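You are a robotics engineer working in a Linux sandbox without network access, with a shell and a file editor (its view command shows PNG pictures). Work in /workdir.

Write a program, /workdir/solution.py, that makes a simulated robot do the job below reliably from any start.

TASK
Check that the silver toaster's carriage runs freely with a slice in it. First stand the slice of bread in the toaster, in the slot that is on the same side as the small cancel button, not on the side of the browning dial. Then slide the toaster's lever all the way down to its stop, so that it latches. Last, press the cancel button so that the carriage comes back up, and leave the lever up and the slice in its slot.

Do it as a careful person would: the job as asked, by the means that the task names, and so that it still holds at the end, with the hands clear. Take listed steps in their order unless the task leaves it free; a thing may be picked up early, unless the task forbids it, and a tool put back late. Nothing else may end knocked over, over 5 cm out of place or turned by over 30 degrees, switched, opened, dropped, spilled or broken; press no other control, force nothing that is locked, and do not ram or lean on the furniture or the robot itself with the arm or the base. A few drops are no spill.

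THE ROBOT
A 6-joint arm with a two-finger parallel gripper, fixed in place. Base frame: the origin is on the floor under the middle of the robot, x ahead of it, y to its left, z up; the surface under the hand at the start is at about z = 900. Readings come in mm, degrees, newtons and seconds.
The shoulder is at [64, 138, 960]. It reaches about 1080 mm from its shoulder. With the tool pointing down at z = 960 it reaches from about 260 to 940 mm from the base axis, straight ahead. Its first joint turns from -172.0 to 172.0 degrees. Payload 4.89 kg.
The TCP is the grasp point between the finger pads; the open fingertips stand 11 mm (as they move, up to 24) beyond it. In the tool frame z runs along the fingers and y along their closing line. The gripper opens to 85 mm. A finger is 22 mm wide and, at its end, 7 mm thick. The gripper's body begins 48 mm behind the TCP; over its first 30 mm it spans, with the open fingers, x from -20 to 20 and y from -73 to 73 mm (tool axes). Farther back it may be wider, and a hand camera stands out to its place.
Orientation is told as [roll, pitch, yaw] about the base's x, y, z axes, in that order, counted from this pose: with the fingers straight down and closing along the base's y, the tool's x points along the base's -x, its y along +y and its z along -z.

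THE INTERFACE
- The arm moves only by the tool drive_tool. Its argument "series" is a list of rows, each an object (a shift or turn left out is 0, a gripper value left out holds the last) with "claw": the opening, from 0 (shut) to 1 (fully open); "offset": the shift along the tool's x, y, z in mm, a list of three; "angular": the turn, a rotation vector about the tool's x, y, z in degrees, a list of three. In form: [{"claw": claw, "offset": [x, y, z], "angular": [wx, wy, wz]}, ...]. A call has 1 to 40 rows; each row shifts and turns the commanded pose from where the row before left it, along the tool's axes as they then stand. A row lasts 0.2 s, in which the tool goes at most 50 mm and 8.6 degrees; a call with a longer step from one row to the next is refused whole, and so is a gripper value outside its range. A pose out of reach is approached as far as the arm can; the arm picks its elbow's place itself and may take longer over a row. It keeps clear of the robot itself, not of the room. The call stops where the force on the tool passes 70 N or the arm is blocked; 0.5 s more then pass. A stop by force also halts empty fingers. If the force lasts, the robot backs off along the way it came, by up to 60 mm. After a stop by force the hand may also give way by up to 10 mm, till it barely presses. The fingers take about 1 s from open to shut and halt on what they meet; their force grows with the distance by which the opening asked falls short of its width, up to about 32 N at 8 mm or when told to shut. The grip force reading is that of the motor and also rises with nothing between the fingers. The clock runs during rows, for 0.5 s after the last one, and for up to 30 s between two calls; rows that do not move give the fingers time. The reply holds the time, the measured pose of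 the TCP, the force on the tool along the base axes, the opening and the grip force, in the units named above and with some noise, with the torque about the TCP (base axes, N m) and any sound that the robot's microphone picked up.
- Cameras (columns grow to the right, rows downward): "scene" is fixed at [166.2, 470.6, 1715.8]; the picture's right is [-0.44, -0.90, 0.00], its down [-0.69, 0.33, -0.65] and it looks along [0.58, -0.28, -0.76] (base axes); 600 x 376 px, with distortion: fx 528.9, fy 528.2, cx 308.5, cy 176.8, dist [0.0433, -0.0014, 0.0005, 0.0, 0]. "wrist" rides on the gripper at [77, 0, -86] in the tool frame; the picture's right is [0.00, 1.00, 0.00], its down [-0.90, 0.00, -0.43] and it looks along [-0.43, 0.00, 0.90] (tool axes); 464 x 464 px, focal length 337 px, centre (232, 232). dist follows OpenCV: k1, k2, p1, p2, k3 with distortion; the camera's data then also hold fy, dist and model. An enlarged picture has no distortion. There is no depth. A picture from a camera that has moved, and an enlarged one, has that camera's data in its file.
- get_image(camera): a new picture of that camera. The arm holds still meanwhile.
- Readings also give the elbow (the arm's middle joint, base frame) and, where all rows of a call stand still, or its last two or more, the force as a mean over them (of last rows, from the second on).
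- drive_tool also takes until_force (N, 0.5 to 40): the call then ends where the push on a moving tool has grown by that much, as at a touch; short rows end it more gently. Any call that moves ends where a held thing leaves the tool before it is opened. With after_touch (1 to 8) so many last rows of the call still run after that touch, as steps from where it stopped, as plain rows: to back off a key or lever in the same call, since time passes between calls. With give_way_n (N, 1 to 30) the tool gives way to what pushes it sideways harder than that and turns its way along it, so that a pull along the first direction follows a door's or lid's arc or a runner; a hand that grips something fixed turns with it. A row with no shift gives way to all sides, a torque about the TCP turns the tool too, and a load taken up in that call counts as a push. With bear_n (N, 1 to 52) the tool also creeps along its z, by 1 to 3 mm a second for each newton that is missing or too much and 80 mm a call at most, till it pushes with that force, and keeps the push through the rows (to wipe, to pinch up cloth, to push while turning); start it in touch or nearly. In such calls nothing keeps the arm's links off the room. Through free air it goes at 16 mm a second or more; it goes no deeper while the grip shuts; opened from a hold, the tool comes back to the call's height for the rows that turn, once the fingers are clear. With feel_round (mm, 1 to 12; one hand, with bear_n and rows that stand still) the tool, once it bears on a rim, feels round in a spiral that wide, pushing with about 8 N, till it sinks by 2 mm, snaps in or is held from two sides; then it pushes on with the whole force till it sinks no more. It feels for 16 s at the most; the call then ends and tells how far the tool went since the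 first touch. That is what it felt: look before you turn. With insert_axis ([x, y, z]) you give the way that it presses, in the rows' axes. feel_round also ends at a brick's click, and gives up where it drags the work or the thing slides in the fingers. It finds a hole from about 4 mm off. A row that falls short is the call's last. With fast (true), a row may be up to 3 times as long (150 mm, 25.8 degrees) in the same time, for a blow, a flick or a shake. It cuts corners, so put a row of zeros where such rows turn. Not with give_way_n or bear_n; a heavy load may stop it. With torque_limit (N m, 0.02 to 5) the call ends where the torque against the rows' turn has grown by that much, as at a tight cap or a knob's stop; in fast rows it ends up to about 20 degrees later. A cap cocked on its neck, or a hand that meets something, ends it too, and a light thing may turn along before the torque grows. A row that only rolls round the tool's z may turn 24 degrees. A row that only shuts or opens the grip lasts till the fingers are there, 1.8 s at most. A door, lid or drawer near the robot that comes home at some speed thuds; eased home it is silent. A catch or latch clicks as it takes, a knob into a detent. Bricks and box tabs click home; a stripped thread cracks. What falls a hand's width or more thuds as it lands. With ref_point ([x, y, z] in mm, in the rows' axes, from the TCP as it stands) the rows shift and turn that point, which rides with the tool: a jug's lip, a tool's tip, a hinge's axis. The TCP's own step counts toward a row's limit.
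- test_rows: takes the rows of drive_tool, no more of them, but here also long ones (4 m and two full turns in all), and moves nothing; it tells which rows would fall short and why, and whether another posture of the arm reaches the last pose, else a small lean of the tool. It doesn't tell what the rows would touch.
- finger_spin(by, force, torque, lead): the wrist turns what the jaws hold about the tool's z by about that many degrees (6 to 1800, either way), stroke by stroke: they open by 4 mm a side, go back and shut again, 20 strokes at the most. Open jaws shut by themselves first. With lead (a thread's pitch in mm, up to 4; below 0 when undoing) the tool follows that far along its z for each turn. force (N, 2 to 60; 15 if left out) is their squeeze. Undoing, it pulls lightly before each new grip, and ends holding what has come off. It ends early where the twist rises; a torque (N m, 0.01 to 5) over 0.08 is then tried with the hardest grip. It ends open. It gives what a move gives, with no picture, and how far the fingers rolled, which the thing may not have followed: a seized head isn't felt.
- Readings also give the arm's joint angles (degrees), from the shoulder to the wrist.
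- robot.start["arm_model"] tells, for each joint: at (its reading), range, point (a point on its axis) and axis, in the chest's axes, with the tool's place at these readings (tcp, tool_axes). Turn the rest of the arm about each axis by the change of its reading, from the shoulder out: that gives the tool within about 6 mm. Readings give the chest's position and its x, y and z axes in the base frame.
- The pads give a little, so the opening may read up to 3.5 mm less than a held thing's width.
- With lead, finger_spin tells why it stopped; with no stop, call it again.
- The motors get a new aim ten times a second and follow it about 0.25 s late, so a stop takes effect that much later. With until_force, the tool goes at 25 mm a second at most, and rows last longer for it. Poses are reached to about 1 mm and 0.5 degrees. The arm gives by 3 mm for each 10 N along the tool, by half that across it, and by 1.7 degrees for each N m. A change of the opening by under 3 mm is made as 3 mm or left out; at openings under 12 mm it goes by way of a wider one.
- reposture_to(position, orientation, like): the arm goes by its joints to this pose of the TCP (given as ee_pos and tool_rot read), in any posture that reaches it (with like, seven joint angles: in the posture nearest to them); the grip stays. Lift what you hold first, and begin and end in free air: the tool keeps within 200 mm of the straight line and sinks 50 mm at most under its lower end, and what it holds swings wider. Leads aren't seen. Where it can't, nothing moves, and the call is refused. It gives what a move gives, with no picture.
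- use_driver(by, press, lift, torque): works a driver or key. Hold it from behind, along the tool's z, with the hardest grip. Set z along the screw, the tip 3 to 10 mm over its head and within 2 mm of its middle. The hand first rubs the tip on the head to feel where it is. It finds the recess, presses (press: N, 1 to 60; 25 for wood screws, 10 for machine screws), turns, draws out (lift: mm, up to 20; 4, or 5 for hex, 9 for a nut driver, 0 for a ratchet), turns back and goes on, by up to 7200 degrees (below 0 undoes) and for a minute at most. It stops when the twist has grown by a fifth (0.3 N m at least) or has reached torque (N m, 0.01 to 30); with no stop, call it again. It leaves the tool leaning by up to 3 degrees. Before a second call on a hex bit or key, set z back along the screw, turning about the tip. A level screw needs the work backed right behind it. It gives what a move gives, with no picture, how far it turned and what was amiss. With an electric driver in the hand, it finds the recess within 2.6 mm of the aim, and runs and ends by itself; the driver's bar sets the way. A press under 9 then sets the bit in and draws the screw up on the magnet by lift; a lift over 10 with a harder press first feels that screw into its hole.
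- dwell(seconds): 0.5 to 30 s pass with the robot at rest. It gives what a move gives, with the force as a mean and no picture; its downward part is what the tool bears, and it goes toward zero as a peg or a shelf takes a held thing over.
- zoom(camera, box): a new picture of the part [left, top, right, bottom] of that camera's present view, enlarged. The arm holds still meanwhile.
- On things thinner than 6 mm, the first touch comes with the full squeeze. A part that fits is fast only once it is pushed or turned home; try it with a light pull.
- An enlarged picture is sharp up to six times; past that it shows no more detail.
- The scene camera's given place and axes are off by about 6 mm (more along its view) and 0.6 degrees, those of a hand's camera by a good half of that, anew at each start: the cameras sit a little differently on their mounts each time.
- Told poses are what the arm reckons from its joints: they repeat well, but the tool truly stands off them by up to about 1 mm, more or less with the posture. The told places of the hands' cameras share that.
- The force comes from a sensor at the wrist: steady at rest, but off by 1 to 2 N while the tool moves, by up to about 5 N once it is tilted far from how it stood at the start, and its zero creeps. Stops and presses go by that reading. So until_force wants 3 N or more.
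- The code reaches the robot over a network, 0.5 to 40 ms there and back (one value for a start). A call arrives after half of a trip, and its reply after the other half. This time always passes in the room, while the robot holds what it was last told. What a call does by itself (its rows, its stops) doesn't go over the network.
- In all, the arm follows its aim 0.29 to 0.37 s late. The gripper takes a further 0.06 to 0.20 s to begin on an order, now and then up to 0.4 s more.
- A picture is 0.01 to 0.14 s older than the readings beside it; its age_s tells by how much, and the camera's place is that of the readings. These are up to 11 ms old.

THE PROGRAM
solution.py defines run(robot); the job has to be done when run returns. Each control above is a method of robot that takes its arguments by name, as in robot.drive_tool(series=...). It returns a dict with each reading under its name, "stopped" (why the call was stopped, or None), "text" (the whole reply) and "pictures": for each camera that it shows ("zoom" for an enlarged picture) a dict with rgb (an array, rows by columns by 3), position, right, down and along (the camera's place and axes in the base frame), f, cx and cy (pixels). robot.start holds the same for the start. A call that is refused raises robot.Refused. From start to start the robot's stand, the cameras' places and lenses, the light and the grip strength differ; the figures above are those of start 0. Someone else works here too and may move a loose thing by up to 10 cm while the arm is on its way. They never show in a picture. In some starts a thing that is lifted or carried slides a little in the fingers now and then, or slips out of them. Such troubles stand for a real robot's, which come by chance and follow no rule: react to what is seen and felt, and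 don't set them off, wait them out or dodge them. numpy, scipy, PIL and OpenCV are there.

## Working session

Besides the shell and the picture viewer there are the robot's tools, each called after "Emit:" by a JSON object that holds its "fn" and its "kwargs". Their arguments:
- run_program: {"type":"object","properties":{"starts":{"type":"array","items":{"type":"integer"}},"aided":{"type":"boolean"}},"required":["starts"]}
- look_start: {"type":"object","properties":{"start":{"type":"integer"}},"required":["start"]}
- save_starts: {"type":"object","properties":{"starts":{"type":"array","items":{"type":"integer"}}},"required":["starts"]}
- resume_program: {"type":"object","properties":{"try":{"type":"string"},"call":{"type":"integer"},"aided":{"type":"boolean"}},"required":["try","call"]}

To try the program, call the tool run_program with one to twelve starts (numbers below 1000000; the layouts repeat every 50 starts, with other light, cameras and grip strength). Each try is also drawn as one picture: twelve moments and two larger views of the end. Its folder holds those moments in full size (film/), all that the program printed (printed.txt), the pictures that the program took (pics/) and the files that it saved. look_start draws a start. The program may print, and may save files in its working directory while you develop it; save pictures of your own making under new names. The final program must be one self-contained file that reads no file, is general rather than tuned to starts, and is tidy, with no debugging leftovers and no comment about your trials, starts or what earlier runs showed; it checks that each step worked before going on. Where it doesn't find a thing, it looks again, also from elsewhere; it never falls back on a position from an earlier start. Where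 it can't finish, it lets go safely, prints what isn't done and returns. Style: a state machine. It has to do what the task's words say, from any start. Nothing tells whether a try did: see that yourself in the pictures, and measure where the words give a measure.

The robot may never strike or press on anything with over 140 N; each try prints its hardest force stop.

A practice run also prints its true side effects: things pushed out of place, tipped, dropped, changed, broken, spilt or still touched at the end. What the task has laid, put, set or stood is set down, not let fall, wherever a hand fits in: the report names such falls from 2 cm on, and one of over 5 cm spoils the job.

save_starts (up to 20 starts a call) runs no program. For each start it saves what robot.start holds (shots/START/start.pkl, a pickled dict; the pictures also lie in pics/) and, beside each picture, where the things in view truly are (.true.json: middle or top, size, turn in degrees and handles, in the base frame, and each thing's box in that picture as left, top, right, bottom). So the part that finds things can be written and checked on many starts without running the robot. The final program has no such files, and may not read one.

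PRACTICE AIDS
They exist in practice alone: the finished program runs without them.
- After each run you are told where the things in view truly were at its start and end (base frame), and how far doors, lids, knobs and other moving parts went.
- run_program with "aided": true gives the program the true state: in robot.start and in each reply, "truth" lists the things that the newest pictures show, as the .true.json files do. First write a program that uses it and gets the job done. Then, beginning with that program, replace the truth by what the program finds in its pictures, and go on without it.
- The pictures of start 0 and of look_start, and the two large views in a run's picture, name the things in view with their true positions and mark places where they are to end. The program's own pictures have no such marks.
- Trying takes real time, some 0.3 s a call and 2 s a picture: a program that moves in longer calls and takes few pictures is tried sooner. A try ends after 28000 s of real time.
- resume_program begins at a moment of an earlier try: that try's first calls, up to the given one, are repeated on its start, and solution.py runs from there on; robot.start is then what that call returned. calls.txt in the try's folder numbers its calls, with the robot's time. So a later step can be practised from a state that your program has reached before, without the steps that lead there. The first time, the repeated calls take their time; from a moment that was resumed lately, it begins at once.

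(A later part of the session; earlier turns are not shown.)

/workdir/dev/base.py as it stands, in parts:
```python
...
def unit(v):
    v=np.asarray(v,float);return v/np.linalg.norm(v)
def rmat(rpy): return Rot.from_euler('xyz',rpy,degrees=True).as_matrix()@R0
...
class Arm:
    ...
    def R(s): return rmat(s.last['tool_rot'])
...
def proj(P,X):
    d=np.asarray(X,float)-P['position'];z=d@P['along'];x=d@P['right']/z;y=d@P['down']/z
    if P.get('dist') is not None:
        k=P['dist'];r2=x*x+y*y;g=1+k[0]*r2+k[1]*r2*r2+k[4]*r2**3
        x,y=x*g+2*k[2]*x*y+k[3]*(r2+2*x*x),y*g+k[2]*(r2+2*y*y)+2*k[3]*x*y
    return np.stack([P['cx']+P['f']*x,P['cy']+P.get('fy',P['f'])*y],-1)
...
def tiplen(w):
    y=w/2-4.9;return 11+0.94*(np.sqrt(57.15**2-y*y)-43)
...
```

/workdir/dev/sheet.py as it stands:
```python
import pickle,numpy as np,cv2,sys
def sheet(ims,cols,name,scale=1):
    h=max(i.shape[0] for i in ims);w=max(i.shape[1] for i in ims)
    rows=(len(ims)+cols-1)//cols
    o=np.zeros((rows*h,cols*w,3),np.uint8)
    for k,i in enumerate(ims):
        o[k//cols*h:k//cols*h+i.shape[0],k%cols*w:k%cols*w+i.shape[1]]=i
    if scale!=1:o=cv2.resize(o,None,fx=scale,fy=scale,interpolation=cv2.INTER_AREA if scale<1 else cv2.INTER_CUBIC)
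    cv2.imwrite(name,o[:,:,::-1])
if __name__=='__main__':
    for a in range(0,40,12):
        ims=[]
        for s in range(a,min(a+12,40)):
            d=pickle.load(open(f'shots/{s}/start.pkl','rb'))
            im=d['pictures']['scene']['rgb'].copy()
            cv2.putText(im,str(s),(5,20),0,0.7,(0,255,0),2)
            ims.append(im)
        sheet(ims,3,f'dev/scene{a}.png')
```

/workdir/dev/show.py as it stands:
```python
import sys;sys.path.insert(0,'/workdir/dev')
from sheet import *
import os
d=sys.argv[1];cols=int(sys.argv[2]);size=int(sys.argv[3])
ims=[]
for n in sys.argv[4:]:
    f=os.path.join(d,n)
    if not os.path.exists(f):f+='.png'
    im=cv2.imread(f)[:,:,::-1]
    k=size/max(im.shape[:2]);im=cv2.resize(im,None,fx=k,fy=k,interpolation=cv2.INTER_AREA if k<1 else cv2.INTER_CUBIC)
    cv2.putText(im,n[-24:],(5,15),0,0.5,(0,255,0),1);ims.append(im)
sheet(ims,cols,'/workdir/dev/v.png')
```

Emit:
{"fn": "run_program", "kwargs": {"starts": [106,107,108,109,110,111,112,113,114,115,116,117], "aided": true}}

```text
start 106: the program ran to its end; ended at 61 s after 47 calls; force stops 0; side effects: none; picture: runs/011_start106/film.png
truly, at the start (base frame, mm): slice of bread middle [890.0, 112.0, 913.0]; toaster lever middle [778.0, 369.0, 1026.0], slid to -0.0 (shut 0.0, open 76.0); toaster cancel button middle [682.0, 315.0, 938.0], slid to -0.0 (shut 0.0, open 2.0)
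truly, at the end (base frame, mm): slice of bread middle [774.0, 396.0, 1074.0]; toaster lever middle [778.0, 369.0, 1026.0], slid to -0.0 (shut 0.0, open 76.0); toaster cancel button middle [682.0, 315.0, 938.0], slid to -0.0 (shut 0.0, open 2.0); toaster browning dial middle [722.0, 270.0, 938.0], turned to 100.0 degrees (shut 0.0, open 250.0); toaster middle [800.0, 391.0, 995.0], turned -45.0 degrees; kitchen scale tare button middle [505.0, 385.0, 919.0], slid to -0.0 (shut 0.0, open 2.0); kitchen scale middle [527.0, 484.0, 909.0], turned -45.0 degrees; side plate middle [891.0, 113.0, 910.0], turned -45.0 degrees
truly, parts that move: toaster lever slides from 0 (shut) to 76 (open) mm: -0 at the start, -0 to 75.7 on the way, -0 at the end; toaster cancel button slides from 0 (shut) to 2 (open) mm: -0 at the start, -0 to 1.6 on the way, -0 at the end; toaster browning dial turns from 0 (shut) to 250 (open) degrees: 100 at the start, 100 to 100 on the way, 100 at the end; kitchen scale tare button slides from 0 (shut) to 2 (open) mm: -0 at the start, -0 to -0 on the way, -0 at the end; kettle lid turns from 0 (shut) to 82 (open) degrees: -0 at the start, -0 to -0 on the way, -0 at the end; kettle switch turns from 0 (shut) to 14 (open) degrees: 0 at the start, 0 to 0 on the way, 0 at the end
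grip 7.3 2.3
hang [ 3.3 -4.2 65.3]
grip 6.9 1.7 hang [ 3.7 -3.3 65.8]
hang [ 1.8  0.4 63.3]

start 107: the program ran to its end; ended at 62 s after 47 calls; force stops 0; side effects: none; picture: runs/011_start107/film.png
truly, at the start (base frame, mm): slice of bread middle [820.0, 112.0, 913.0]; left toaster slot top [710.0, 410.0, 1020.0], turned 45.0 degrees; toaster lever middle [708.0, 369.0, 1026.0], slid to -0.0 (shut 0.0, open 76.0)
truly, at the end (base frame, mm): slice of bread middle [694.0, 401.0, 1074.0]; toaster lever middle [708.0, 369.0, 1026.0], slid to -0.0 (shut 0.0, open 76.0); toaster cancel button middle [612.0, 315.0, 938.0], slid to -0.0 (shut 0.0, open 2.0); toaster browning dial middle [652.0, 270.0, 938.0], turned to 100.0 degrees (shut 0.0, open 250.0); toaster middle [730.0, 390.0, 995.0], turned -45.0 degrees; kitchen scale tare button middle [434.0, 385.0, 919.0], slid to -0.0 (shut 0.0, open 2.0); kitchen scale middle [456.0, 484.0, 909.0], turned -45.0 degrees; side plate middle [820.0, 113.0, 910.0], turned -45.0 degrees
truly, parts that move: toaster lever slides from 0 (shut) to 76 (open) mm: -0 at the start, -0 to 75.8 on the way, -0 at the end; toaster browning dial turns from 0 (shut) to 250 (open) degrees: 100 at the start, 100 to 100 on the way, 100 at the end; kitchen scale tare button slides from 0 (shut) to 2 (open) mm: -0 at the start, -0 to -0 on the way, -0 at the end; toaster cancel button slides from 0 (shut) to 2 (open) mm: -0 at the start, -0 to 1.7 on the way, -0 at the end; kettle lid turns from 0 (shut) to 82 (open) degrees: -0 at the start, -0 to -0 on the way, -0 at the end; kettle switch turns from 0 (shut) to 14 (open) degrees: 0 at the start, 0 to 0 on the way, 0 at the end
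grip 9.6 1.0
hang [ 5.6 -2.7 65.6]
grip 9.6 1.0 hang [ 5.9 -1.1 65.9]
hang [ 4.8  0.9 62.5]

start 108: the program ran to its end; ended at 61 s after 47 calls; force stops 0; side effects: none; picture: runs/011_start108/film.png
truly, at the start (base frame, mm): slice of bread middle [890.0, 183.0, 913.0]; toaster lever middle [778.0, 439.0, 1026.0], slid to -0.0 (shut 0.0, open 76.0); toaster cancel button middle [682.0, 386.0, 938.0], slid to -0.0 (shut 0.0, open 2.0)
truly, at the end (base frame, mm): slice of bread middle [774.0, 466.0, 1074.0]; toaster lever middle [778.0, 439.0, 1026.0], slid to -0.0 (shut 0.0, open 76.0); toaster cancel button middle [682.0, 386.0, 938.0], slid to -0.0 (shut 0.0, open 2.0); toaster browning dial middle [722.0, 341.0, 938.0], turned to 100.0 degrees (shut 0.0, open 250.0); toaster middle [800.0, 461.0, 995.0], turned -45.0 degrees; kitchen scale tare button middle [505.0, 455.0, 919.0], slid to -0.0 (shut 0.0, open 2.0); kitchen scale middle [527.0, 555.0, 909.0], turned -45.0 degrees; side plate middle [891.0, 184.0, 910.0], turned -45.0 degrees
truly, parts that move: toaster lever slides from 0 (shut) to 76 (open) mm: -0 at the start, -0 to 75.8 on the way, -0 at the end; toaster cancel button slides from 0 (shut) to 2 (open) mm: -0 at the start, -0 to 1.6 on the way, -0 at the end; toaster browning dial turns from 0 (shut) to 250 (open) degrees: 100 at the start, 100 to 100 on the way, 100 at the end; kitchen scale tare button slides from 0 (shut) to 2 (open) mm: -0 at the start, -0 to -0 on the way, -0 at the end; kettle lid turns from 0 (shut) to 82 (open) degrees: -0 at the start, -0 to -0 on the way, -0 at the end; kettle switch turns from 0 (shut) to 14 (open) degrees: 0 at the start, 0 to 0 on the way, 0 at the end
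grip 9.7 1.2
hang [ 4.2 -3.9 65.6]
grip 9.1 1.2 hang [ 3.8 -0.9 66.5]
hang [ 2.6  0.3 63.5]

start 109: the program ran to its end; ended at 61 s after 47 calls; force stops 0; side effects: none; picture: runs/011_start109/film.png
truly, at the start (base frame, mm): slice of bread middle [855.0, 148.0, 913.0]; toaster lever middle [743.0, 404.0, 1026.0], slid to -0.0 (shut 0.0, open 76.0); toaster cancel button middle [647.0, 350.0, 938.0], slid to -0.0 (shut 0.0, open 2.0)
truly, at the end (base frame, mm): slice of bread middle [736.0, 428.0, 1074.0]; toaster lever middle [743.0, 404.0, 1026.0], slid to -0.0 (shut 0.0, open 76.0); toaster cancel button middle [647.0, 350.0, 938.0], slid to -0.0 (shut 0.0, open 2.0); toaster browning dial middle [687.0, 305.0, 938.0], turned to 100.0 degrees (shut 0.0, open 250.0); toaster middle [765.0, 426.0, 995.0], turned -45.0 degrees; kitchen scale tare button middle [470.0, 420.0, 919.0], slid to -0.0 (shut 0.0, open 2.0); kitchen scale middle [491.0, 520.0, 909.0], turned -45.0 degrees; side plate middle [856.0, 148.0, 910.0], turned -45.0 degrees
truly, parts that move: toaster lever slides from 0 (shut) to 76 (open) mm: -0 at the start, -0 to 75.7 on the way, -0 at the end; toaster cancel button slides from 0 (shut) to 2 (open) mm: -0 at the start, -0 to 1.6 on the way, -0 at the end; toaster browning dial turns from 0 (shut) to 250 (open) degrees: 100 at the start, 100 to 100 on the way, 100 at the end; kitchen scale tare button slides from 0 (shut) to 2 (open) mm: -0 at the start, -0 to -0 on the way, -0 at the end; kettle lid turns from 0 (shut) to 82 (open) degrees: -0 at the start, -0 to -0 on the way, -0 at the end; kettle switch turns from 0 (shut) to 14 (open) degrees: 0 at the start, 0 to 0 on the way, 0 at the end
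grip 9.2 1.0
hang [ 3.2 -3.2 66.9]
grip 9.2 1.4 hang [ 4.8 -2.7 67.1]
hang [ 3.  -0.5 62.7]

start 110: the program ran to its end; ended at 73 s after 59 calls; force stops 0; side effects: none; picture: runs/011_start110/film.png
truly, at the start (base frame, mm): slice of bread middle [820.0, 183.0, 913.0]; toaster lever middle [708.0, 439.0, 1026.0], slid to -0.0 (shut 0.0, open 76.0); toaster cancel button middle [612.0, 386.0, 938.0], slid to -0.0 (shut 0.0, open 2.0)
truly, at the end (base frame, mm): slice of bread middle [820.0, 183.0, 913.0]; toaster lever middle [708.0, 439.0, 1026.0], slid to -0.0 (shut 0.0, open 76.0); toaster cancel button middle [612.0, 386.0, 938.0], slid to -0.0 (shut 0.0, open 2.0); toaster browning dial middle [652.0, 341.0, 938.0], turned to 100.0 degrees (shut 0.0, open 250.0); toaster middle [730.0, 461.0, 995.0], turned -45.0 degrees; kitchen scale tare button middle [434.0, 455.0, 919.0], slid to -0.0 (shut 0.0, open 2.0); kitchen scale middle [456.0, 555.0, 909.0], turned -45.0 degrees; side plate middle [820.0, 184.0, 910.0], turned -45.0 degrees
truly, parts that move: toaster lever slides from 0 (shut) to 76 (open) mm: -0 at the start, -0 to 75.7 on the way, -0 at the end; toaster cancel button slides from 0 (shut) to 2 (open) mm: -0 at the start, -0 to 1.7 on the way, -0 at the end; toaster browning dial turns from 0 (shut) to 250 (open) degrees: 100 at the start, 100 to 100 on the way, 100 at the end; kettle lid turns from 0 (shut) to 82 (open) degrees: -0 at the start, -0 to -0 on the way, -0 at the end; kitchen scale tare button slides from 0 (shut) to 2 (open) mm: -0 at the start, -0 to -0 on the way, -0 at the end; kettle switch turns from 0 (shut) to 14 (open) degrees: 0 at the start, 0 to 0 on the way, 0 at the end
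grip 8.8 0.1
hang [ 41.1  21.6 144.6]
grip 8.8 0.0 hang [ 216.5 -286.2  232.6]
hang [ 180.6 -289.3  156.6]

start 111: the program ran to its end; ended at 60 s after 47 calls; force stops 0; side effects: none; picture: runs/011_start111/film.png
truly, at the start (base frame, mm): slice of bread middle [890.0, 112.0, 913.0]; toaster lever middle [778.0, 369.0, 1026.0], slid to -0.0 (shut 0.0, open 76.0); toaster cancel button middle [682.0, 315.0, 938.0], slid to -0.0 (shut 0.0, open 2.0); kitchen scale tare button middle [505.0, 385.0, 919.0], slid to -0.0 (shut 0.0, open 2.0); kitchen scale middle [527.0, 484.0, 909.0], turned -45.0 degrees
truly, at the end (base frame, mm): slice of bread middle [772.0, 394.0, 1074.0]; toaster lever middle [778.0, 369.0, 1026.0], slid to -0.0 (shut 0.0, open 76.0); toaster cancel button middle [682.0, 315.0, 938.0], slid to -0.0 (shut 0.0, open 2.0); toaster browning dial middle [722.0, 270.0, 938.0], turned to 100.0 degrees (shut 0.0, open 250.0); toaster middle [800.0, 390.0, 995.0], turned -45.0 degrees; kitchen scale tare button middle [505.0, 385.0, 919.0], slid to -0.0 (shut 0.0, open 2.0); kitchen scale middle [527.0, 484.0, 909.0], turned -45.0 degrees; side plate middle [891.0, 113.0, 910.0], turned -45.0 degrees
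truly, parts that move: toaster lever slides from 0 (shut) to 76 (open) mm: -0 at the start, -0 to 75.7 on the way, -0 at the end; toaster cancel button slides from 0 (shut) to 2 (open) mm: -0 at the start, -0 to 1.6 on the way, -0 at the end; kitchen scale tare button slides from 0 (shut) to 2 (open) mm: -0 at the start, -0 to -0 on the way, -0 at the end; toaster browning dial turns from 0 (shut) to 250 (open) degrees: 100 at the start, 100 to 100 on the way, 100 at the end; kettle lid turns from 0 (shut) to 82 (open) degrees: -0 at the start, -0 to -0 on the way, -0 at the end; kettle switch turns from 0 (shut) to 14 (open) degrees: 0 at the start, 0 to 0 on the way, 0 at the end
grip 9.3 1.8
hang [ 3.9 -3.3 66.7]
grip 9.3 1.8 hang [ 6.2 -2.9 65.8]
hang [ 3.7 -0.4 62.5]

start 112: the program ran to its end; ended at 61 s after 47 calls; force stops 0; side effects: none; picture: runs/011_start112/film.png
truly, at the start (base frame, mm): slice of bread middle [820.0, 112.0, 913.0]; toaster lever middle [708.0, 368.0, 1026.0], slid to -0.0 (shut 0.0, open 76.0)
truly, at the end (base frame, mm): slice of bread middle [689.0, 399.0, 1075.0]; toaster lever middle [708.0, 368.0, 1026.0], slid to -0.0 (shut 0.0, open 76.0); toaster cancel button middle [612.0, 315.0, 938.0], slid to -0.0 (shut 0.0, open 2.0); toaster browning dial middle [652.0, 270.0, 938.0], turned to 100.0 degrees (shut 0.0, open 250.0); toaster middle [730.0, 390.0, 995.0], turned -45.0 degrees; kitchen scale tare button middle [434.0, 385.0, 919.0], slid to -0.0 (shut 0.0, open 2.0); kitchen scale middle [456.0, 484.0, 909.0], turned -45.0 degrees; side plate middle [820.0, 113.0, 910.0], turned -45.0 degrees
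truly, parts that move: toaster lever slides from 0 (shut) to 76 (open) mm: -0 at the start, -0 to 75.7 on the way, -0 at the end; toaster browning dial turns from 0 (shut) to 250 (open) degrees: 100 at the start, 100 to 100 on the way, 100 at the end; toaster cancel button slides from 0 (shut) to 2 (open) mm: -0 at the start, -0 to 1.7 on the way, -0 at the end; kitchen scale tare button slides from 0 (shut) to 2 (open) mm: -0 at the start, -0 to -0 on the way, -0 at the end; kettle lid turns from 0 (shut) to 82 (open) degrees: -0 at the start, -0 to -0 on the way, -0 at the end; kettle switch turns from 0 (shut) to 14 (open) degrees: 0 at the start, 0 to 0 on the way, 0 at the end
grip 10.0 1.9
hang [ 4.1  1.6 64.6]
grip 9.6 1.3 hang [ 4.2 -2.3 65.2]
hang [ 2.9 -0.3 62.1]

start 113: the program ran to its end; ended at 61 s after 47 calls; force stops 0; side effects: none; picture: runs/011_start113/film.png
truly, at the start (base frame, mm): slice of bread middle [890.0, 183.0, 913.0]; toaster lever middle [778.0, 439.0, 1026.0], slid to -0.0 (shut 0.0, open 76.0); toaster cancel button middle [682.0, 386.0, 938.0], slid to -0.0 (shut 0.0, open 2.0)
truly, at the end (base frame, mm): slice of bread middle [771.0, 465.0, 1074.0]; toaster lever middle [778.0, 439.0, 1026.0], slid to -0.0 (shut 0.0, open 76.0); toaster cancel button middle [682.0, 386.0, 938.0], slid to -0.0 (shut 0.0, open 2.0); toaster browning dial middle [722.0, 341.0, 938.0], turned to 100.0 degrees (shut 0.0, open 250.0); toaster middle [800.0, 461.0, 995.0], turned -45.0 degrees; kitchen scale tare button middle [505.0, 455.0, 919.0], slid to -0.0 (shut 0.0, open 2.0); kitchen scale middle [527.0, 555.0, 909.0], turned -45.0 degrees; side plate middle [891.0, 184.0, 910.0], turned -45.0 degrees
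truly, parts that move: toaster lever slides from 0 (shut) to 76 (open) mm: -0 at the start, -0 to 75.8 on the way, -0 at the end; toaster cancel button slides from 0 (shut) to 2 (open) mm: -0 at the start, -0 to 1.6 on the way, -0 at the end; toaster browning dial turns from 0 (shut) to 250 (open) degrees: 100 at the start, 100 to 100 on the way, 100 at the end; kitchen scale tare button slides from 0 (shut) to 2 (open) mm: -0 at the start, -0 to -0 on the way, -0 at the end; kettle lid turns from 0 (shut) to 82 (open) degrees: -0 at the start, -0 to -0 on the way, -0 at the end; kettle switch turns from 0 (shut) to 14 (open) degrees: 0 at the start, 0 to 0 on the way, 0 at the end
grip 10.1 0.8
hang [ 4.6 -4.4 66.3]
grip 10.1 1.3 hang [ 5.4 -3.5 66.1]
hang [ 4.   0.2 62.6]

start 114: the program ran to its end; ended at 58 s after 47 calls; force stops 0; side effects: none; picture: runs/011_start114/film.png
truly, at the start (base frame, mm): slice of bread middle [855.0, 148.0, 913.0]; toaster lever middle [743.0, 404.0, 1026.0], slid to -0.0 (shut 0.0, open 76.0); toaster cancel button middle [647.0, 350.0, 938.0], slid to -0.0 (shut 0.0, open 2.0)
truly, at the end (base frame, mm): slice of bread middle [728.0, 437.0, 1074.0]; toaster lever middle [743.0, 404.0, 1026.0], slid to -0.0 (shut 0.0, open 76.0); toaster cancel button middle [647.0, 350.0, 938.0], slid to -0.0 (shut 0.0, open 2.0); toaster browning dial middle [687.0, 305.0, 938.0], turned to 100.0 degrees (shut 0.0, open 250.0); toaster middle [765.0, 426.0, 995.0], turned -45.0 degrees; kitchen scale tare button middle [470.0, 420.0, 919.0], slid to -0.0 (shut 0.0, open 2.0); kitchen scale middle [491.0, 520.0, 909.0], turned -45.0 degrees; side plate middle [856.0, 148.0, 910.0], turned -45.0 degrees
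truly, parts that move: toaster lever slides from 0 (shut) to 76 (open) mm: -0 at the start, -0 to 75.6 on the way, -0 at the end; toaster cancel button slides from 0 (shut) to 2 (open) mm: -0 at the start, -0 to 1.8 on the way, -0 at the end; toaster browning dial turns from 0 (shut) to 250 (open) degrees: 100 at the start, 100 to 100 on the way, 100 at the end; kitchen scale tare button slides from 0 (shut) to 2 (open) mm: -0 at the start, -0 to -0 on the way, -0 at the end; kettle lid turns from 0 (shut) to 82 (open) degrees: -0 at the start, -0 to -0 on the way, -0 at the end; kettle switch turns from 0 (shut) to 14 (open) degrees: 0 at the start, 0 to 0 on the way, 0 at the end; top wide drawer slides from 0 (shut) to 360 (open) mm: 0 at the start, 0 to 0 on the way, 0 at the end
grip 9.7 1.5
hang [ 3.3 -2.3 66.4]
grip 9.7 1.2 hang [ 6.1  1.9 67. ]
hang [ 3.4 -0.5 62.8]

start 115: the program ran to its end; ended at 64 s after 47 calls; force stops 0; side effects: none; picture: runs/011_start115/film.png
truly, at the start (base frame, mm): slice of bread middle [820.0, 183.0, 913.0]; toaster lever middle [708.0, 439.0, 1026.0], slid to -0.0 (shut 0.0, open 76.0)
truly, at the end (base frame, mm): slice of bread middle [692.0, 473.0, 1074.0]; toaster lever middle [708.0, 439.0, 1026.0], slid to -0.0 (shut 0.0, open 76.0); toaster cancel button middle [612.0, 386.0, 938.0], slid to -0.0 (shut 0.0, open 2.0); toaster browning dial middle [652.0, 341.0, 938.0], turned to 100.0 degrees (shut 0.0, open 250.0); toaster middle [730.0, 461.0, 995.0], turned -45.0 degrees; kitchen scale tare button middle [434.0, 455.0, 919.0], slid to -0.0 (shut 0.0, open 2.0); kitchen scale middle [456.0, 555.0, 909.0], turned -45.0 degrees; side plate middle [820.0, 184.0, 910.0], turned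 -45.0 degrees
truly, parts that move: toaster lever slides from 0 (shut) to 76 (open) mm: -0 at the start, -0 to 75.7 on the way, -0 at the end; toaster browning dial turns from 0 (shut) to 250 (open) degrees: 100 at the start, 100 to 100 on the way, 100 at the end; kitchen scale tare button slides from 0 (shut) to 2 (open) mm: -0 at the start, -0 to -0 on the way, -0 at the end; toaster cancel button slides from 0 (shut) to 2 (open) mm: -0 at the start, -0 to 1.8 on the way, -0 at the end; kettle switch turns from 0 (shut) to 14 (open) degrees: 0 at the start, 0 to 0 on the way, 0 at the end; kettle lid turns from 0 (shut) to 82 (open) degrees: -0 at the start, -0 to -0 on the way, -0 at the end
grip 9.7 1.7
hang [ 3.7 -2.9 65.5]
grip 9.7 1.6 hang [ 5.  -1.4 66.1]
hang [ 3.6  0.6 63.3]

start 116: the program ran to its end; ended at 61 s after 47 calls; force stops 0; side effects: none; picture: runs/011_start116/film.png
truly, at the start (base frame, mm): slice of bread middle [890.0, 112.0, 913.0]; toaster lever middle [778.0, 369.0, 1026.0], slid to -0.0 (shut 0.0, open 76.0); toaster cancel button middle [682.0, 315.0, 938.0], slid to -0.0 (shut 0.0, open 2.0); kitchen scale tare button middle [505.0, 385.0, 919.0], slid to -0.0 (shut 0.0, open 2.0); toaster browning dial middle [722.0, 270.0, 938.0], turned to 100.0 degrees (shut 0.0, open 250.0)
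truly, at the end (base frame, mm): slice of bread middle [772.0, 394.0, 1074.0]; toaster lever middle [778.0, 369.0, 1026.0], slid to -0.0 (shut 0.0, open 76.0); toaster cancel button middle [682.0, 315.0, 938.0], slid to -0.0 (shut 0.0, open 2.0); toaster browning dial middle [722.0, 270.0, 938.0], turned to 100.0 degrees (shut 0.0, open 250.0); toaster middle [800.0, 390.0, 995.0], turned -45.0 degrees; kitchen scale tare button middle [505.0, 385.0, 919.0], slid to -0.0 (shut 0.0, open 2.0); kitchen scale middle [527.0, 484.0, 909.0], turned -45.0 degrees; side plate middle [891.0, 113.0, 910.0], turned -45.0 degrees
truly, parts that move: toaster lever slides from 0 (shut) to 76 (open) mm: -0 at the start, -0 to 75.8 on the way, -0 at the end; toaster cancel button slides from 0 (shut) to 2 (open) mm: -0 at the start, -0 to 1.7 on the way, -0 at the end; kitchen scale tare button slides from 0 (shut) to 2 (open) mm: -0 at the start, -0 to -0 on the way, -0 at the end; toaster browning dial turns from 0 (shut) to 250 (open) degrees: 100 at the start, 100 to 100 on the way, 100 at the end; kettle lid turns from 0 (shut) to 82 (open) degrees: -0 at the start, -0 to -0 on the way, -0 at the end; kettle switch turns from 0 (shut) to 14 (open) degrees: 0 at the start, 0 to 0 on the way, 0 at the end
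grip 7.0 2.6
hang [ 4.1 -3.1 65.2]
grip 6.7 2.1 hang [ 4.5 -3.1 65.5]
hang [ 3.7  1.6 62.6]

start 117: the program ran to its end; ended at 61 s after 47 calls; force stops 0; side effects: none; picture: runs/011_start117/film.png
truly, at the start (base frame, mm): slice of bread middle [820.0, 112.0, 913.0]; toaster lever middle [708.0, 369.0, 1026.0], slid to -0.0 (shut 0.0, open 76.0); toaster cancel button middle [612.0, 315.0, 938.0], slid to -0.0 (shut 0.0, open 2.0)
truly, at the end (base frame, mm): slice of bread middle [702.0, 396.0, 1074.0]; toaster lever middle [708.0, 369.0, 1026.0], slid to -0.0 (shut 0.0, open 76.0); toaster cancel button middle [612.0, 315.0, 938.0], slid to -0.0 (shut 0.0, open 2.0); toaster browning dial middle [652.0, 270.0, 938.0], turned to 100.0 degrees (shut 0.0, open 250.0); toaster middle [730.0, 390.0, 995.0], turned -45.0 degrees; kitchen scale tare button middle [434.0, 385.0, 919.0], slid to -0.0 (shut 0.0, open 2.0); kitchen scale middle [456.0, 484.0, 909.0], turned -45.0 degrees; side plate middle [820.0, 113.0, 910.0], turned -45.0 degrees
truly, parts that move: toaster lever slides from 0 (shut) to 76 (open) mm: -0 at the start, -0 to 75.8 on the way, -0 at the end; toaster cancel button slides from 0 (shut) to 2 (open) mm: -0 at the start, -0 to 1.7 on the way, -0 at the end; toaster browning dial turns from 0 (shut) to 250 (open) degrees: 100 at the start, 100 to 100 on the way, 100 at the end; kitchen scale tare button slides from 0 (shut) to 2 (open) mm: -0 at the start, -0 to -0 on the way, -0 at the end; kettle lid turns from 0 (shut) to 82 (open) degrees: -0 at the start, -0 to -0 on the way, -0 at the end; kettle switch turns from 0 (shut) to 14 (open) degrees: 0 at the start, 0 to 0 on the way, 0 at the end
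grip 9.6 2.1
hang [ 5.8 -3.7 65.4]
grip 9.6 1.0 hang [ 5.9 -2.7 65.3]
hang [ 3.4  0.6 62.3]
```

```bash
cd /workdir; cat runs/011_start110/calls.txt | tr '\n' ';'; python3 - <<'E'
import pickle
for n in('toaster','plate0','hover','pushed','prehigh','prelow','lifted','over'):
    P=pickle.load(open(f'/workdir/runs/011_start110/{n}.pkl','rb'));s=P['state0']
    print(n,s['time_s'],s['ee_pos'],s['tool_rot'],s['joint angles'],[(t['centre']) for t in P['state']['truth'] if 'bread' in t['name'] or 'plate' in t['name']],[k for k in s if 'reach' in k])
E
python3 dev/show.py runs/011_start110 4 400 toaster plate0 hover pushed prehigh prelow lifted over
```

```text
1 1.6 s drive_tool;2 1.6 s get_image;3 2.5 s drive_tool;4 2.6 s get_image;5 3.5 s drive_tool;6 3.5 s get_image;7 5.1 s drive_tool;8 5.2 s get_image;9 6.1 s drive_tool;10 7.0 s drive_tool;11 7.9 s drive_tool;12 8.8 s drive_tool;13 9.7 s drive_tool;14 10.6 s drive_tool;15 12.2 s drive_tool;16 12.2 s get_image;17 13.8 s drive_tool;18 13.8 s get_image;19 14.8 s drive_tool;20 14.8 s get_image;21 15.7 s drive_tool;22 16.6 s drive_tool;23 17.5 s drive_tool;24 18.4 s drive_tool;25 19.4 s drive_tool;26 20.2 s drive_tool;27 21.8 s drive_tool;28 22.7 s drive_tool;29 23.6 s drive_tool;30 24.6 s drive_tool;31 25.5 s drive_tool;32 26.6 s drive_tool;33 27.7 s drive_tool;34 32.0 s drive_tool;35 40.7 s drive_tool;36 42.8 s drive_tool;37 42.8 s get_image;38 45.9 s drive_tool;39 46.0 s get_image;40 48.7 s drive_tool;41 48.7 s get_image;42 51.2 s drive_tool;43 51.2 s get_image;44 52.6 s drive_tool;45 53.7 s drive_tool;46 55.4 s drive_tool;47 55.4 s get_image;48 56.9 s drive_tool;49 57.0 s get_image;50 62.0 s drive_tool;51 63.3 s drive_tool;52 63.3 s get_image;53 65.2 s drive_tool;54 65.2 s get_image;55 66.7 s drive_tool;56 69.8 s drive_tool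;57 71.1 s drive_tool;58 73.0 s drive_tool;59 73.0 s get_image;toaster 1.6 [130.7, 366.5, 1274.4] [0.3, -0.6, 1.7] [58.3, -16.0, 0.0, 84.0, 68.6, 90.4, 56.6] [[820.0, 183.0, 913.0]] ['out of reach, approached as far as the arm can']
plate0 2.5 [130.7, 366.5, 1274.4] [0.3, -0.6, 1.7] [58.3, -16.0, 0.0, 84.0, 68.6, 90.4, 56.6] [[820.0, 183.0, 913.0]] ['out of reach, approached as far as the arm can']
hover 5.1 [130.7, 366.5, 1274.4] [0.3, -0.6, 1.7] [58.3, -16.0, 0.0, 84.0, 68.6, 90.4, 56.6] [[820.0, 183.0, 913.0]] ['out of reach, approached as far as the arm can']
pushed 12.2 [130.7, 366.5, 1274.4] [0.3, -0.6, 1.7] [58.3, -16.0, 0.0, 84.0, 68.6, 90.4, 56.6] [[820.0, 183.0, 913.0]] ['out of reach, approached as far as the arm can']
prehigh 13.8 [130.7, 366.5, 1274.4] [0.3, -0.6, 1.7] [58.3, -16.0, 0.0, 84.0, 68.6, 90.4, 56.6] [[820.0, 183.0, 913.0]] ['out of reach, approached as far as the arm can']
prelow 14.8 [130.7, 366.5, 1274.5] [0.3, -0.6, 1.7] [58.3, -16.0, 0.0, 84.0, 68.6, 90.4, 56.6] [[820.0, 183.0, 913.0]] ['out of reach, approached as far as the arm can']
lifted 42.8 [788.0, 185.2, 1061.4] [-0.2, -25.1, -45.1] [10.5, 29.7, 0.0, 71.2, 115.6, 110.6, 52.9] [[820.0, 183.0, 913.0], [820.0, 184.0, 910.0]] []
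over 48.7 [685.0, 455.5, 1213.7] [-0.4, -25.1, 45.2] [23.3, 24.7, 0.0, 58.5, 106.8, 81.3, -20.0] [[820.0, 183.0, 913.0], [820.0, 184.0, 910.0]] []
```

View /workdir/dev/v.png

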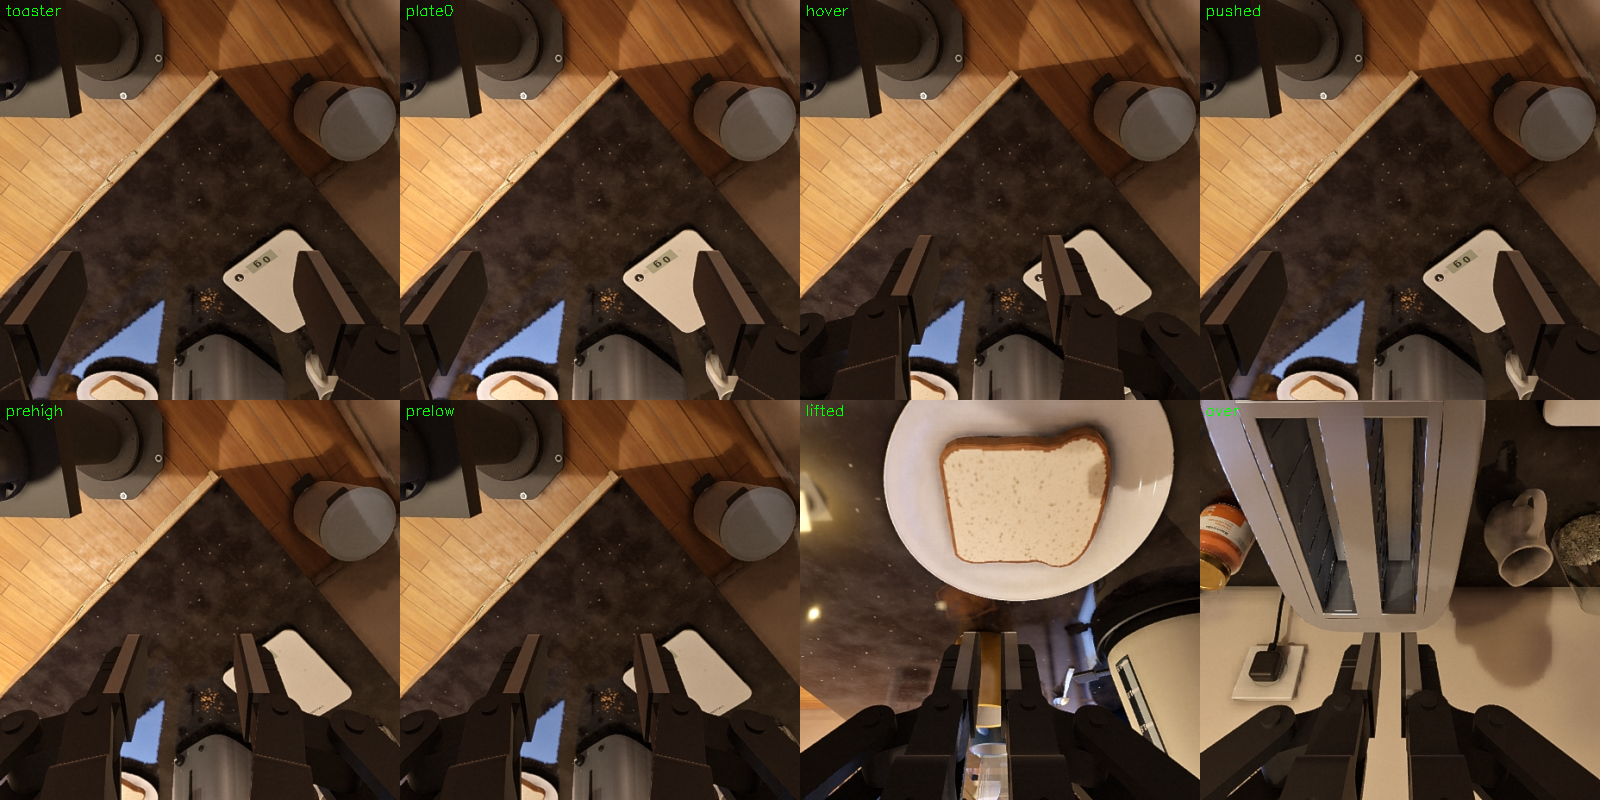

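```bash
cd /workdir; python3 - <<'E'
import pickle
for n in('toaster','plate0'):
    print(pickle.load(open(f'/workdir/runs/011_start110/{n}.pkl','rb'))['state0']['text'])
E
cat runs/011_start110/pics/000_wrist.json
```

```text
time_s: 1.6
ee_pos: [130.7, 366.5, 1274.4]
tool_rot: [0.3, -0.6, 1.7]
contact_force: [-0.5, 0.2, -0.2]
moment: [-0.05, -0.07, 0.01]
grip_width: 85.0
grasp_force: 0.0
joint angles: [58.3, -16.0, 0.0, 84.0, 68.6, 90.4, 56.6]
elbow: [-7.2, -95.9, 1368.9]
out of reach, approached as far as the arm can: row 1 (row 1: the arm would meet the robot's body; short by 26.0 mm and 3.0 degrees)
joints allow a turn about the tool's z of: [0.0, -230.0]
chest position: [0.1, 0.0, 960.0]
chest axes: [[1.0, 0.0, 0.0], [0.0, 1.0, 0.0], [0.0, 0.0, 1.0]]
time_s: 2.5
ee_pos: [130.7, 366.5, 1274.4]
tool_rot: [0.3, -0.6, 1.7]
contact_force: [-0.5, 0.3, -0.1]
moment: [-0.07, -0.07, 0.01]
grip_width: 85.0
grasp_force: 0.2
joint angles: [58.3, -16.0, 0.0, 84.0, 68.6, 90.4, 56.6]
elbow: [-7.2, -95.9, 1368.9]
out of reach, approached as far as the arm can: row 1 (row 1: the arm would meet the robot's body; short by 44.0 mm and 3.0 degrees)
joints allow a turn about the tool's z of: [0.0, -230.0]
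chest position: [0.1, 0.0, 960.0]
chest axes: [[1.0, 0.0, 0.0], [0.0, 1.0, 0.0], [0.0, 0.0, 1.0]]
{"position": [36.2, 370.2, 1360.2], "right": [-0.001, 1.0, -0.0015], "down": [0.9032, 0.0016, 0.4292], "along": [0.4292, -0.0009, -0.9032], "f": 337.4, "cx": 232.0, "cy": 232.0, "age_s": 0.052}
```

```bash
cd /workdir; cat > dev/data.py <<'E'
exec(open('/workdir/dev/base.py').read())
import glob,json,sys
sys.path.insert(0,'/workdir/dev')
from sheet import sheet
u=unit([-1,-1,0]);v=unit([1,-1,0])
RUNS=[r for r in sorted(glob.glob('/workdir/runs/008_*')+glob.glob('/workdir/runs/011_*')) if not r.endswith('110')]
def load(r,n): return pickle.load(open(f'{r}/{n}.pkl','rb'))
def snapxy(c,base):
    c=np.array(c[:2],float);return np.r_[base+np.round((c-base)/35.355)*35.355,0]
def toaster_true(r):
    t=[t for t in load(r,'toaster')['state']['truth'] if t['name']=='toaster'][0];return snapxy(t['centre'],np.array([764.9,425.7]))
def warp(P,o,ex,ey,xs,ys):
    X=o+xs[None,:,None]*ex+ys[:,None,None]*ey;q=proj(P,X).astype(np.float32)-.5
    return cv2.remap(P['rgb'],q[...,0],q[...,1],cv2.INTER_CUBIC)
def grid(im,xs,ys,step=20):
    im=im.copy()
    for k in range(-400,400,step):
        if xs.min()<k<xs.max():
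            i=np.argmin(abs(xs-k));cv2.line(im,(i,0),(i,8),(0,255,0));cv2.putText(im,str(k),(i-10,20),0,.33,(0,255,0))
        if ys.min()<k<ys.max():
            i=np.argmin(abs(ys-k));cv2.line(im,(0,i),(8,i),(0,255,0));cv2.putText(im,str(k),(9,i+4),0,.33,(0,255,0))
    return im
E
cat > dev/a1.py <<'E'
exec(open('/workdir/dev/data.py').read())
out=[]
xs=np.arange(-100,100,1/2.5);ys=np.arange(-150,170,1/2.5)
r=RUNS[0]
out.append(grid(warp(load(r,'toaster'),toaster_true(r)+1090*Z,v,u,xs,ys),xs,ys))
out.append(grid(np.mean([warp(load(r,'toaster'),toaster_true(r)+1090*Z,v,u,xs,ys) for r in RUNS],0).astype(np.uint8),xs,ys))
ys=np.arange(220,-20,-1/3.3);xs=np.arange(-100,100,1/3.3)
out.append(grid((1.5*np.mean([warp(load(r,'toaster'),toaster_true(r)+900*Z+135*u,v,Z,xs,ys) for r in RUNS],0)).clip(0,255).astype(np.uint8),xs,ys))
sheet(out,3,'dev/v.png')
sheet([load(r,'toaster')['rgb'] for r in RUNS[:15]],5,'dev/v2.png',.75)
E
python3 dev/a1.py
```

```text
(no output)
```

View /workdir/dev/v.png

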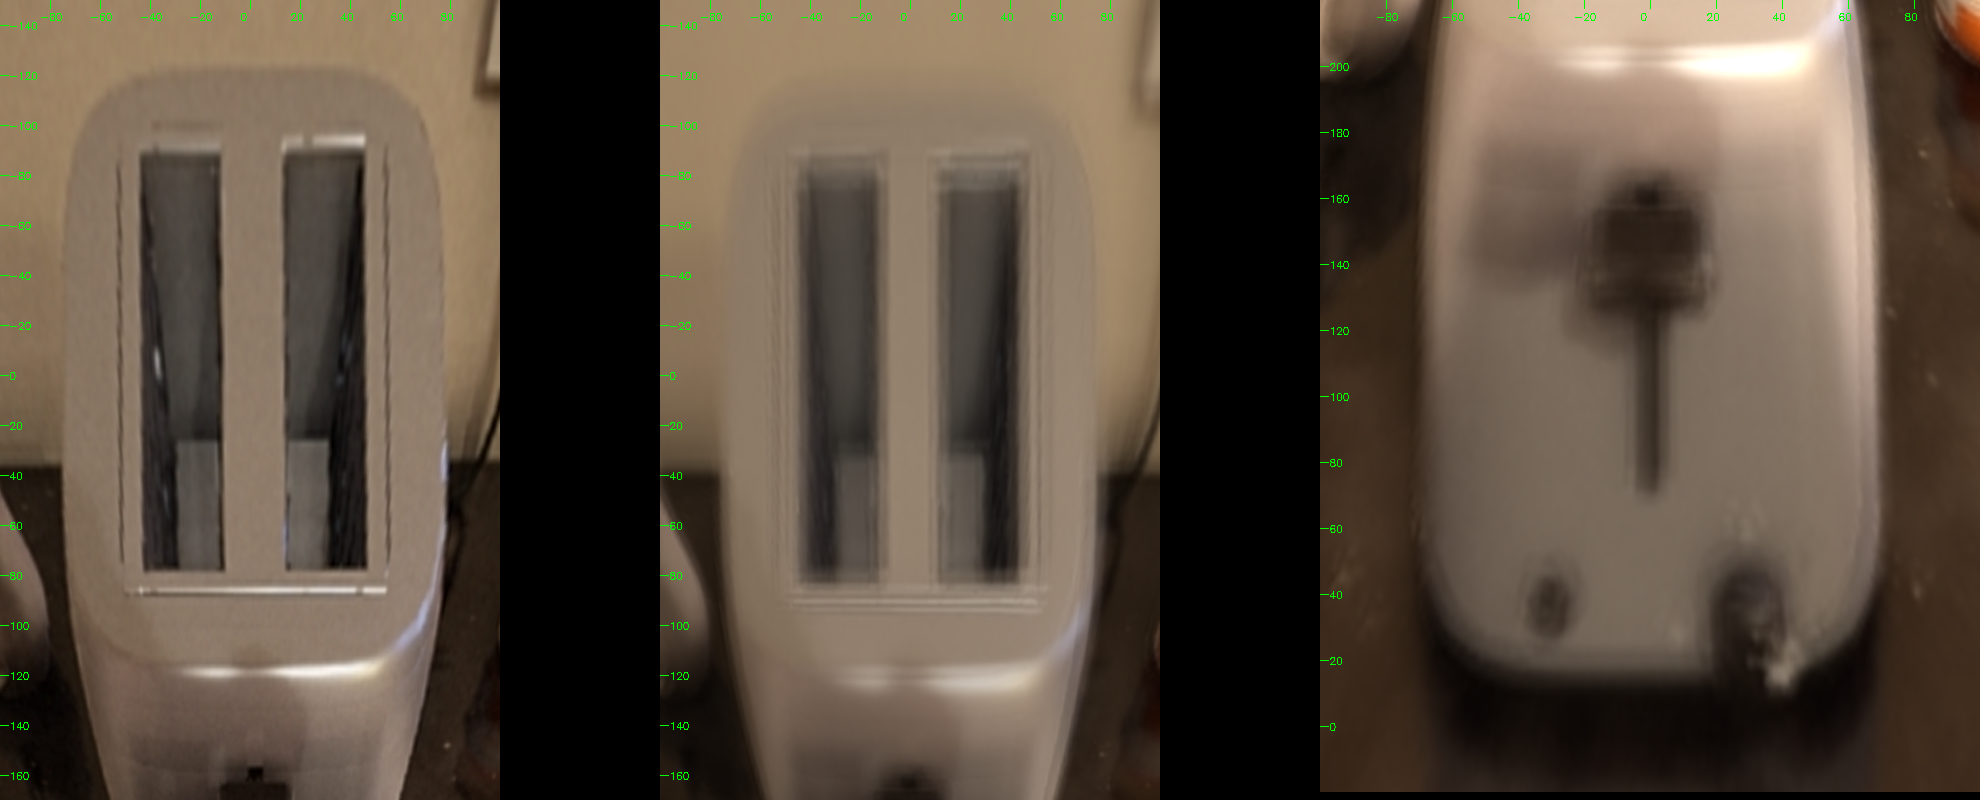

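View /workdir/dev/v2.png

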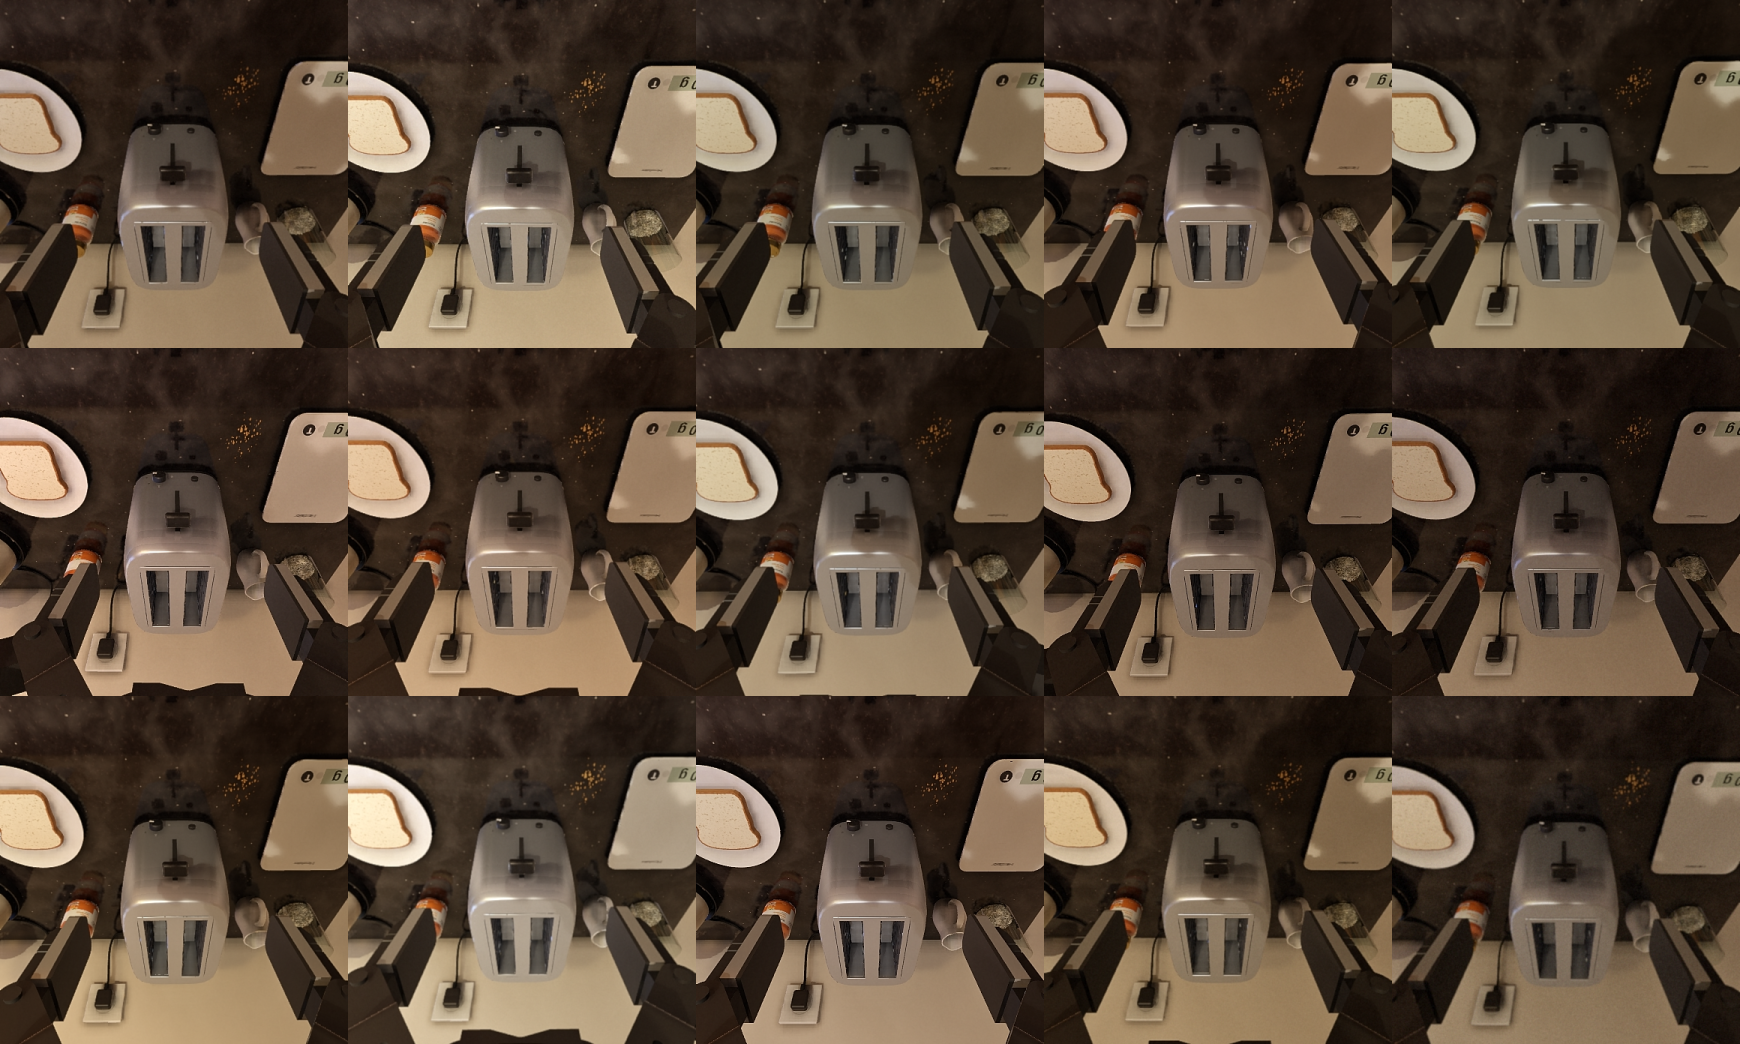

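```bash
cd /workdir; cat > dev/a2.py <<'E'
exec(open('/workdir/dev/data.py').read())
def tool(P):
    s=P['state0'];return np.array(s['ee_pos']),rmat(s['tool_rot']),s['grip_width']
out=[]
for r,n in((RUNS[1],'toaster'),(RUNS[1],'plate0'),(RUNS[1],'hover'),(RUNS[1],'lever0'),(RUNS[6],'toaster'),(RUNS[6],'hover')):
    P=load(r,n);p,R,w=tool(P);k=2
    im=(255*(P['rgb'][225:]/255.)**.6).astype(np.uint8);im=cv2.resize(im,None,fx=k,fy=k,interpolation=cv2.INTER_CUBIC)
    t=tiplen(w)
    for s in(1,-1):
        for x in(11,-11):
            for y in(0,7):
                for z in(t,t-37.5):
                    q=(proj(P,p+R@[x,s*(w/2+y),z])-[0,225])*k;cv2.circle(im,tuple(q.round().astype(int)),2,(0,255,0),-1)
    out.append(im)
sheet(out,2,'dev/v.png')
E
python3 dev/a2.py
```

```text
(no output)
```

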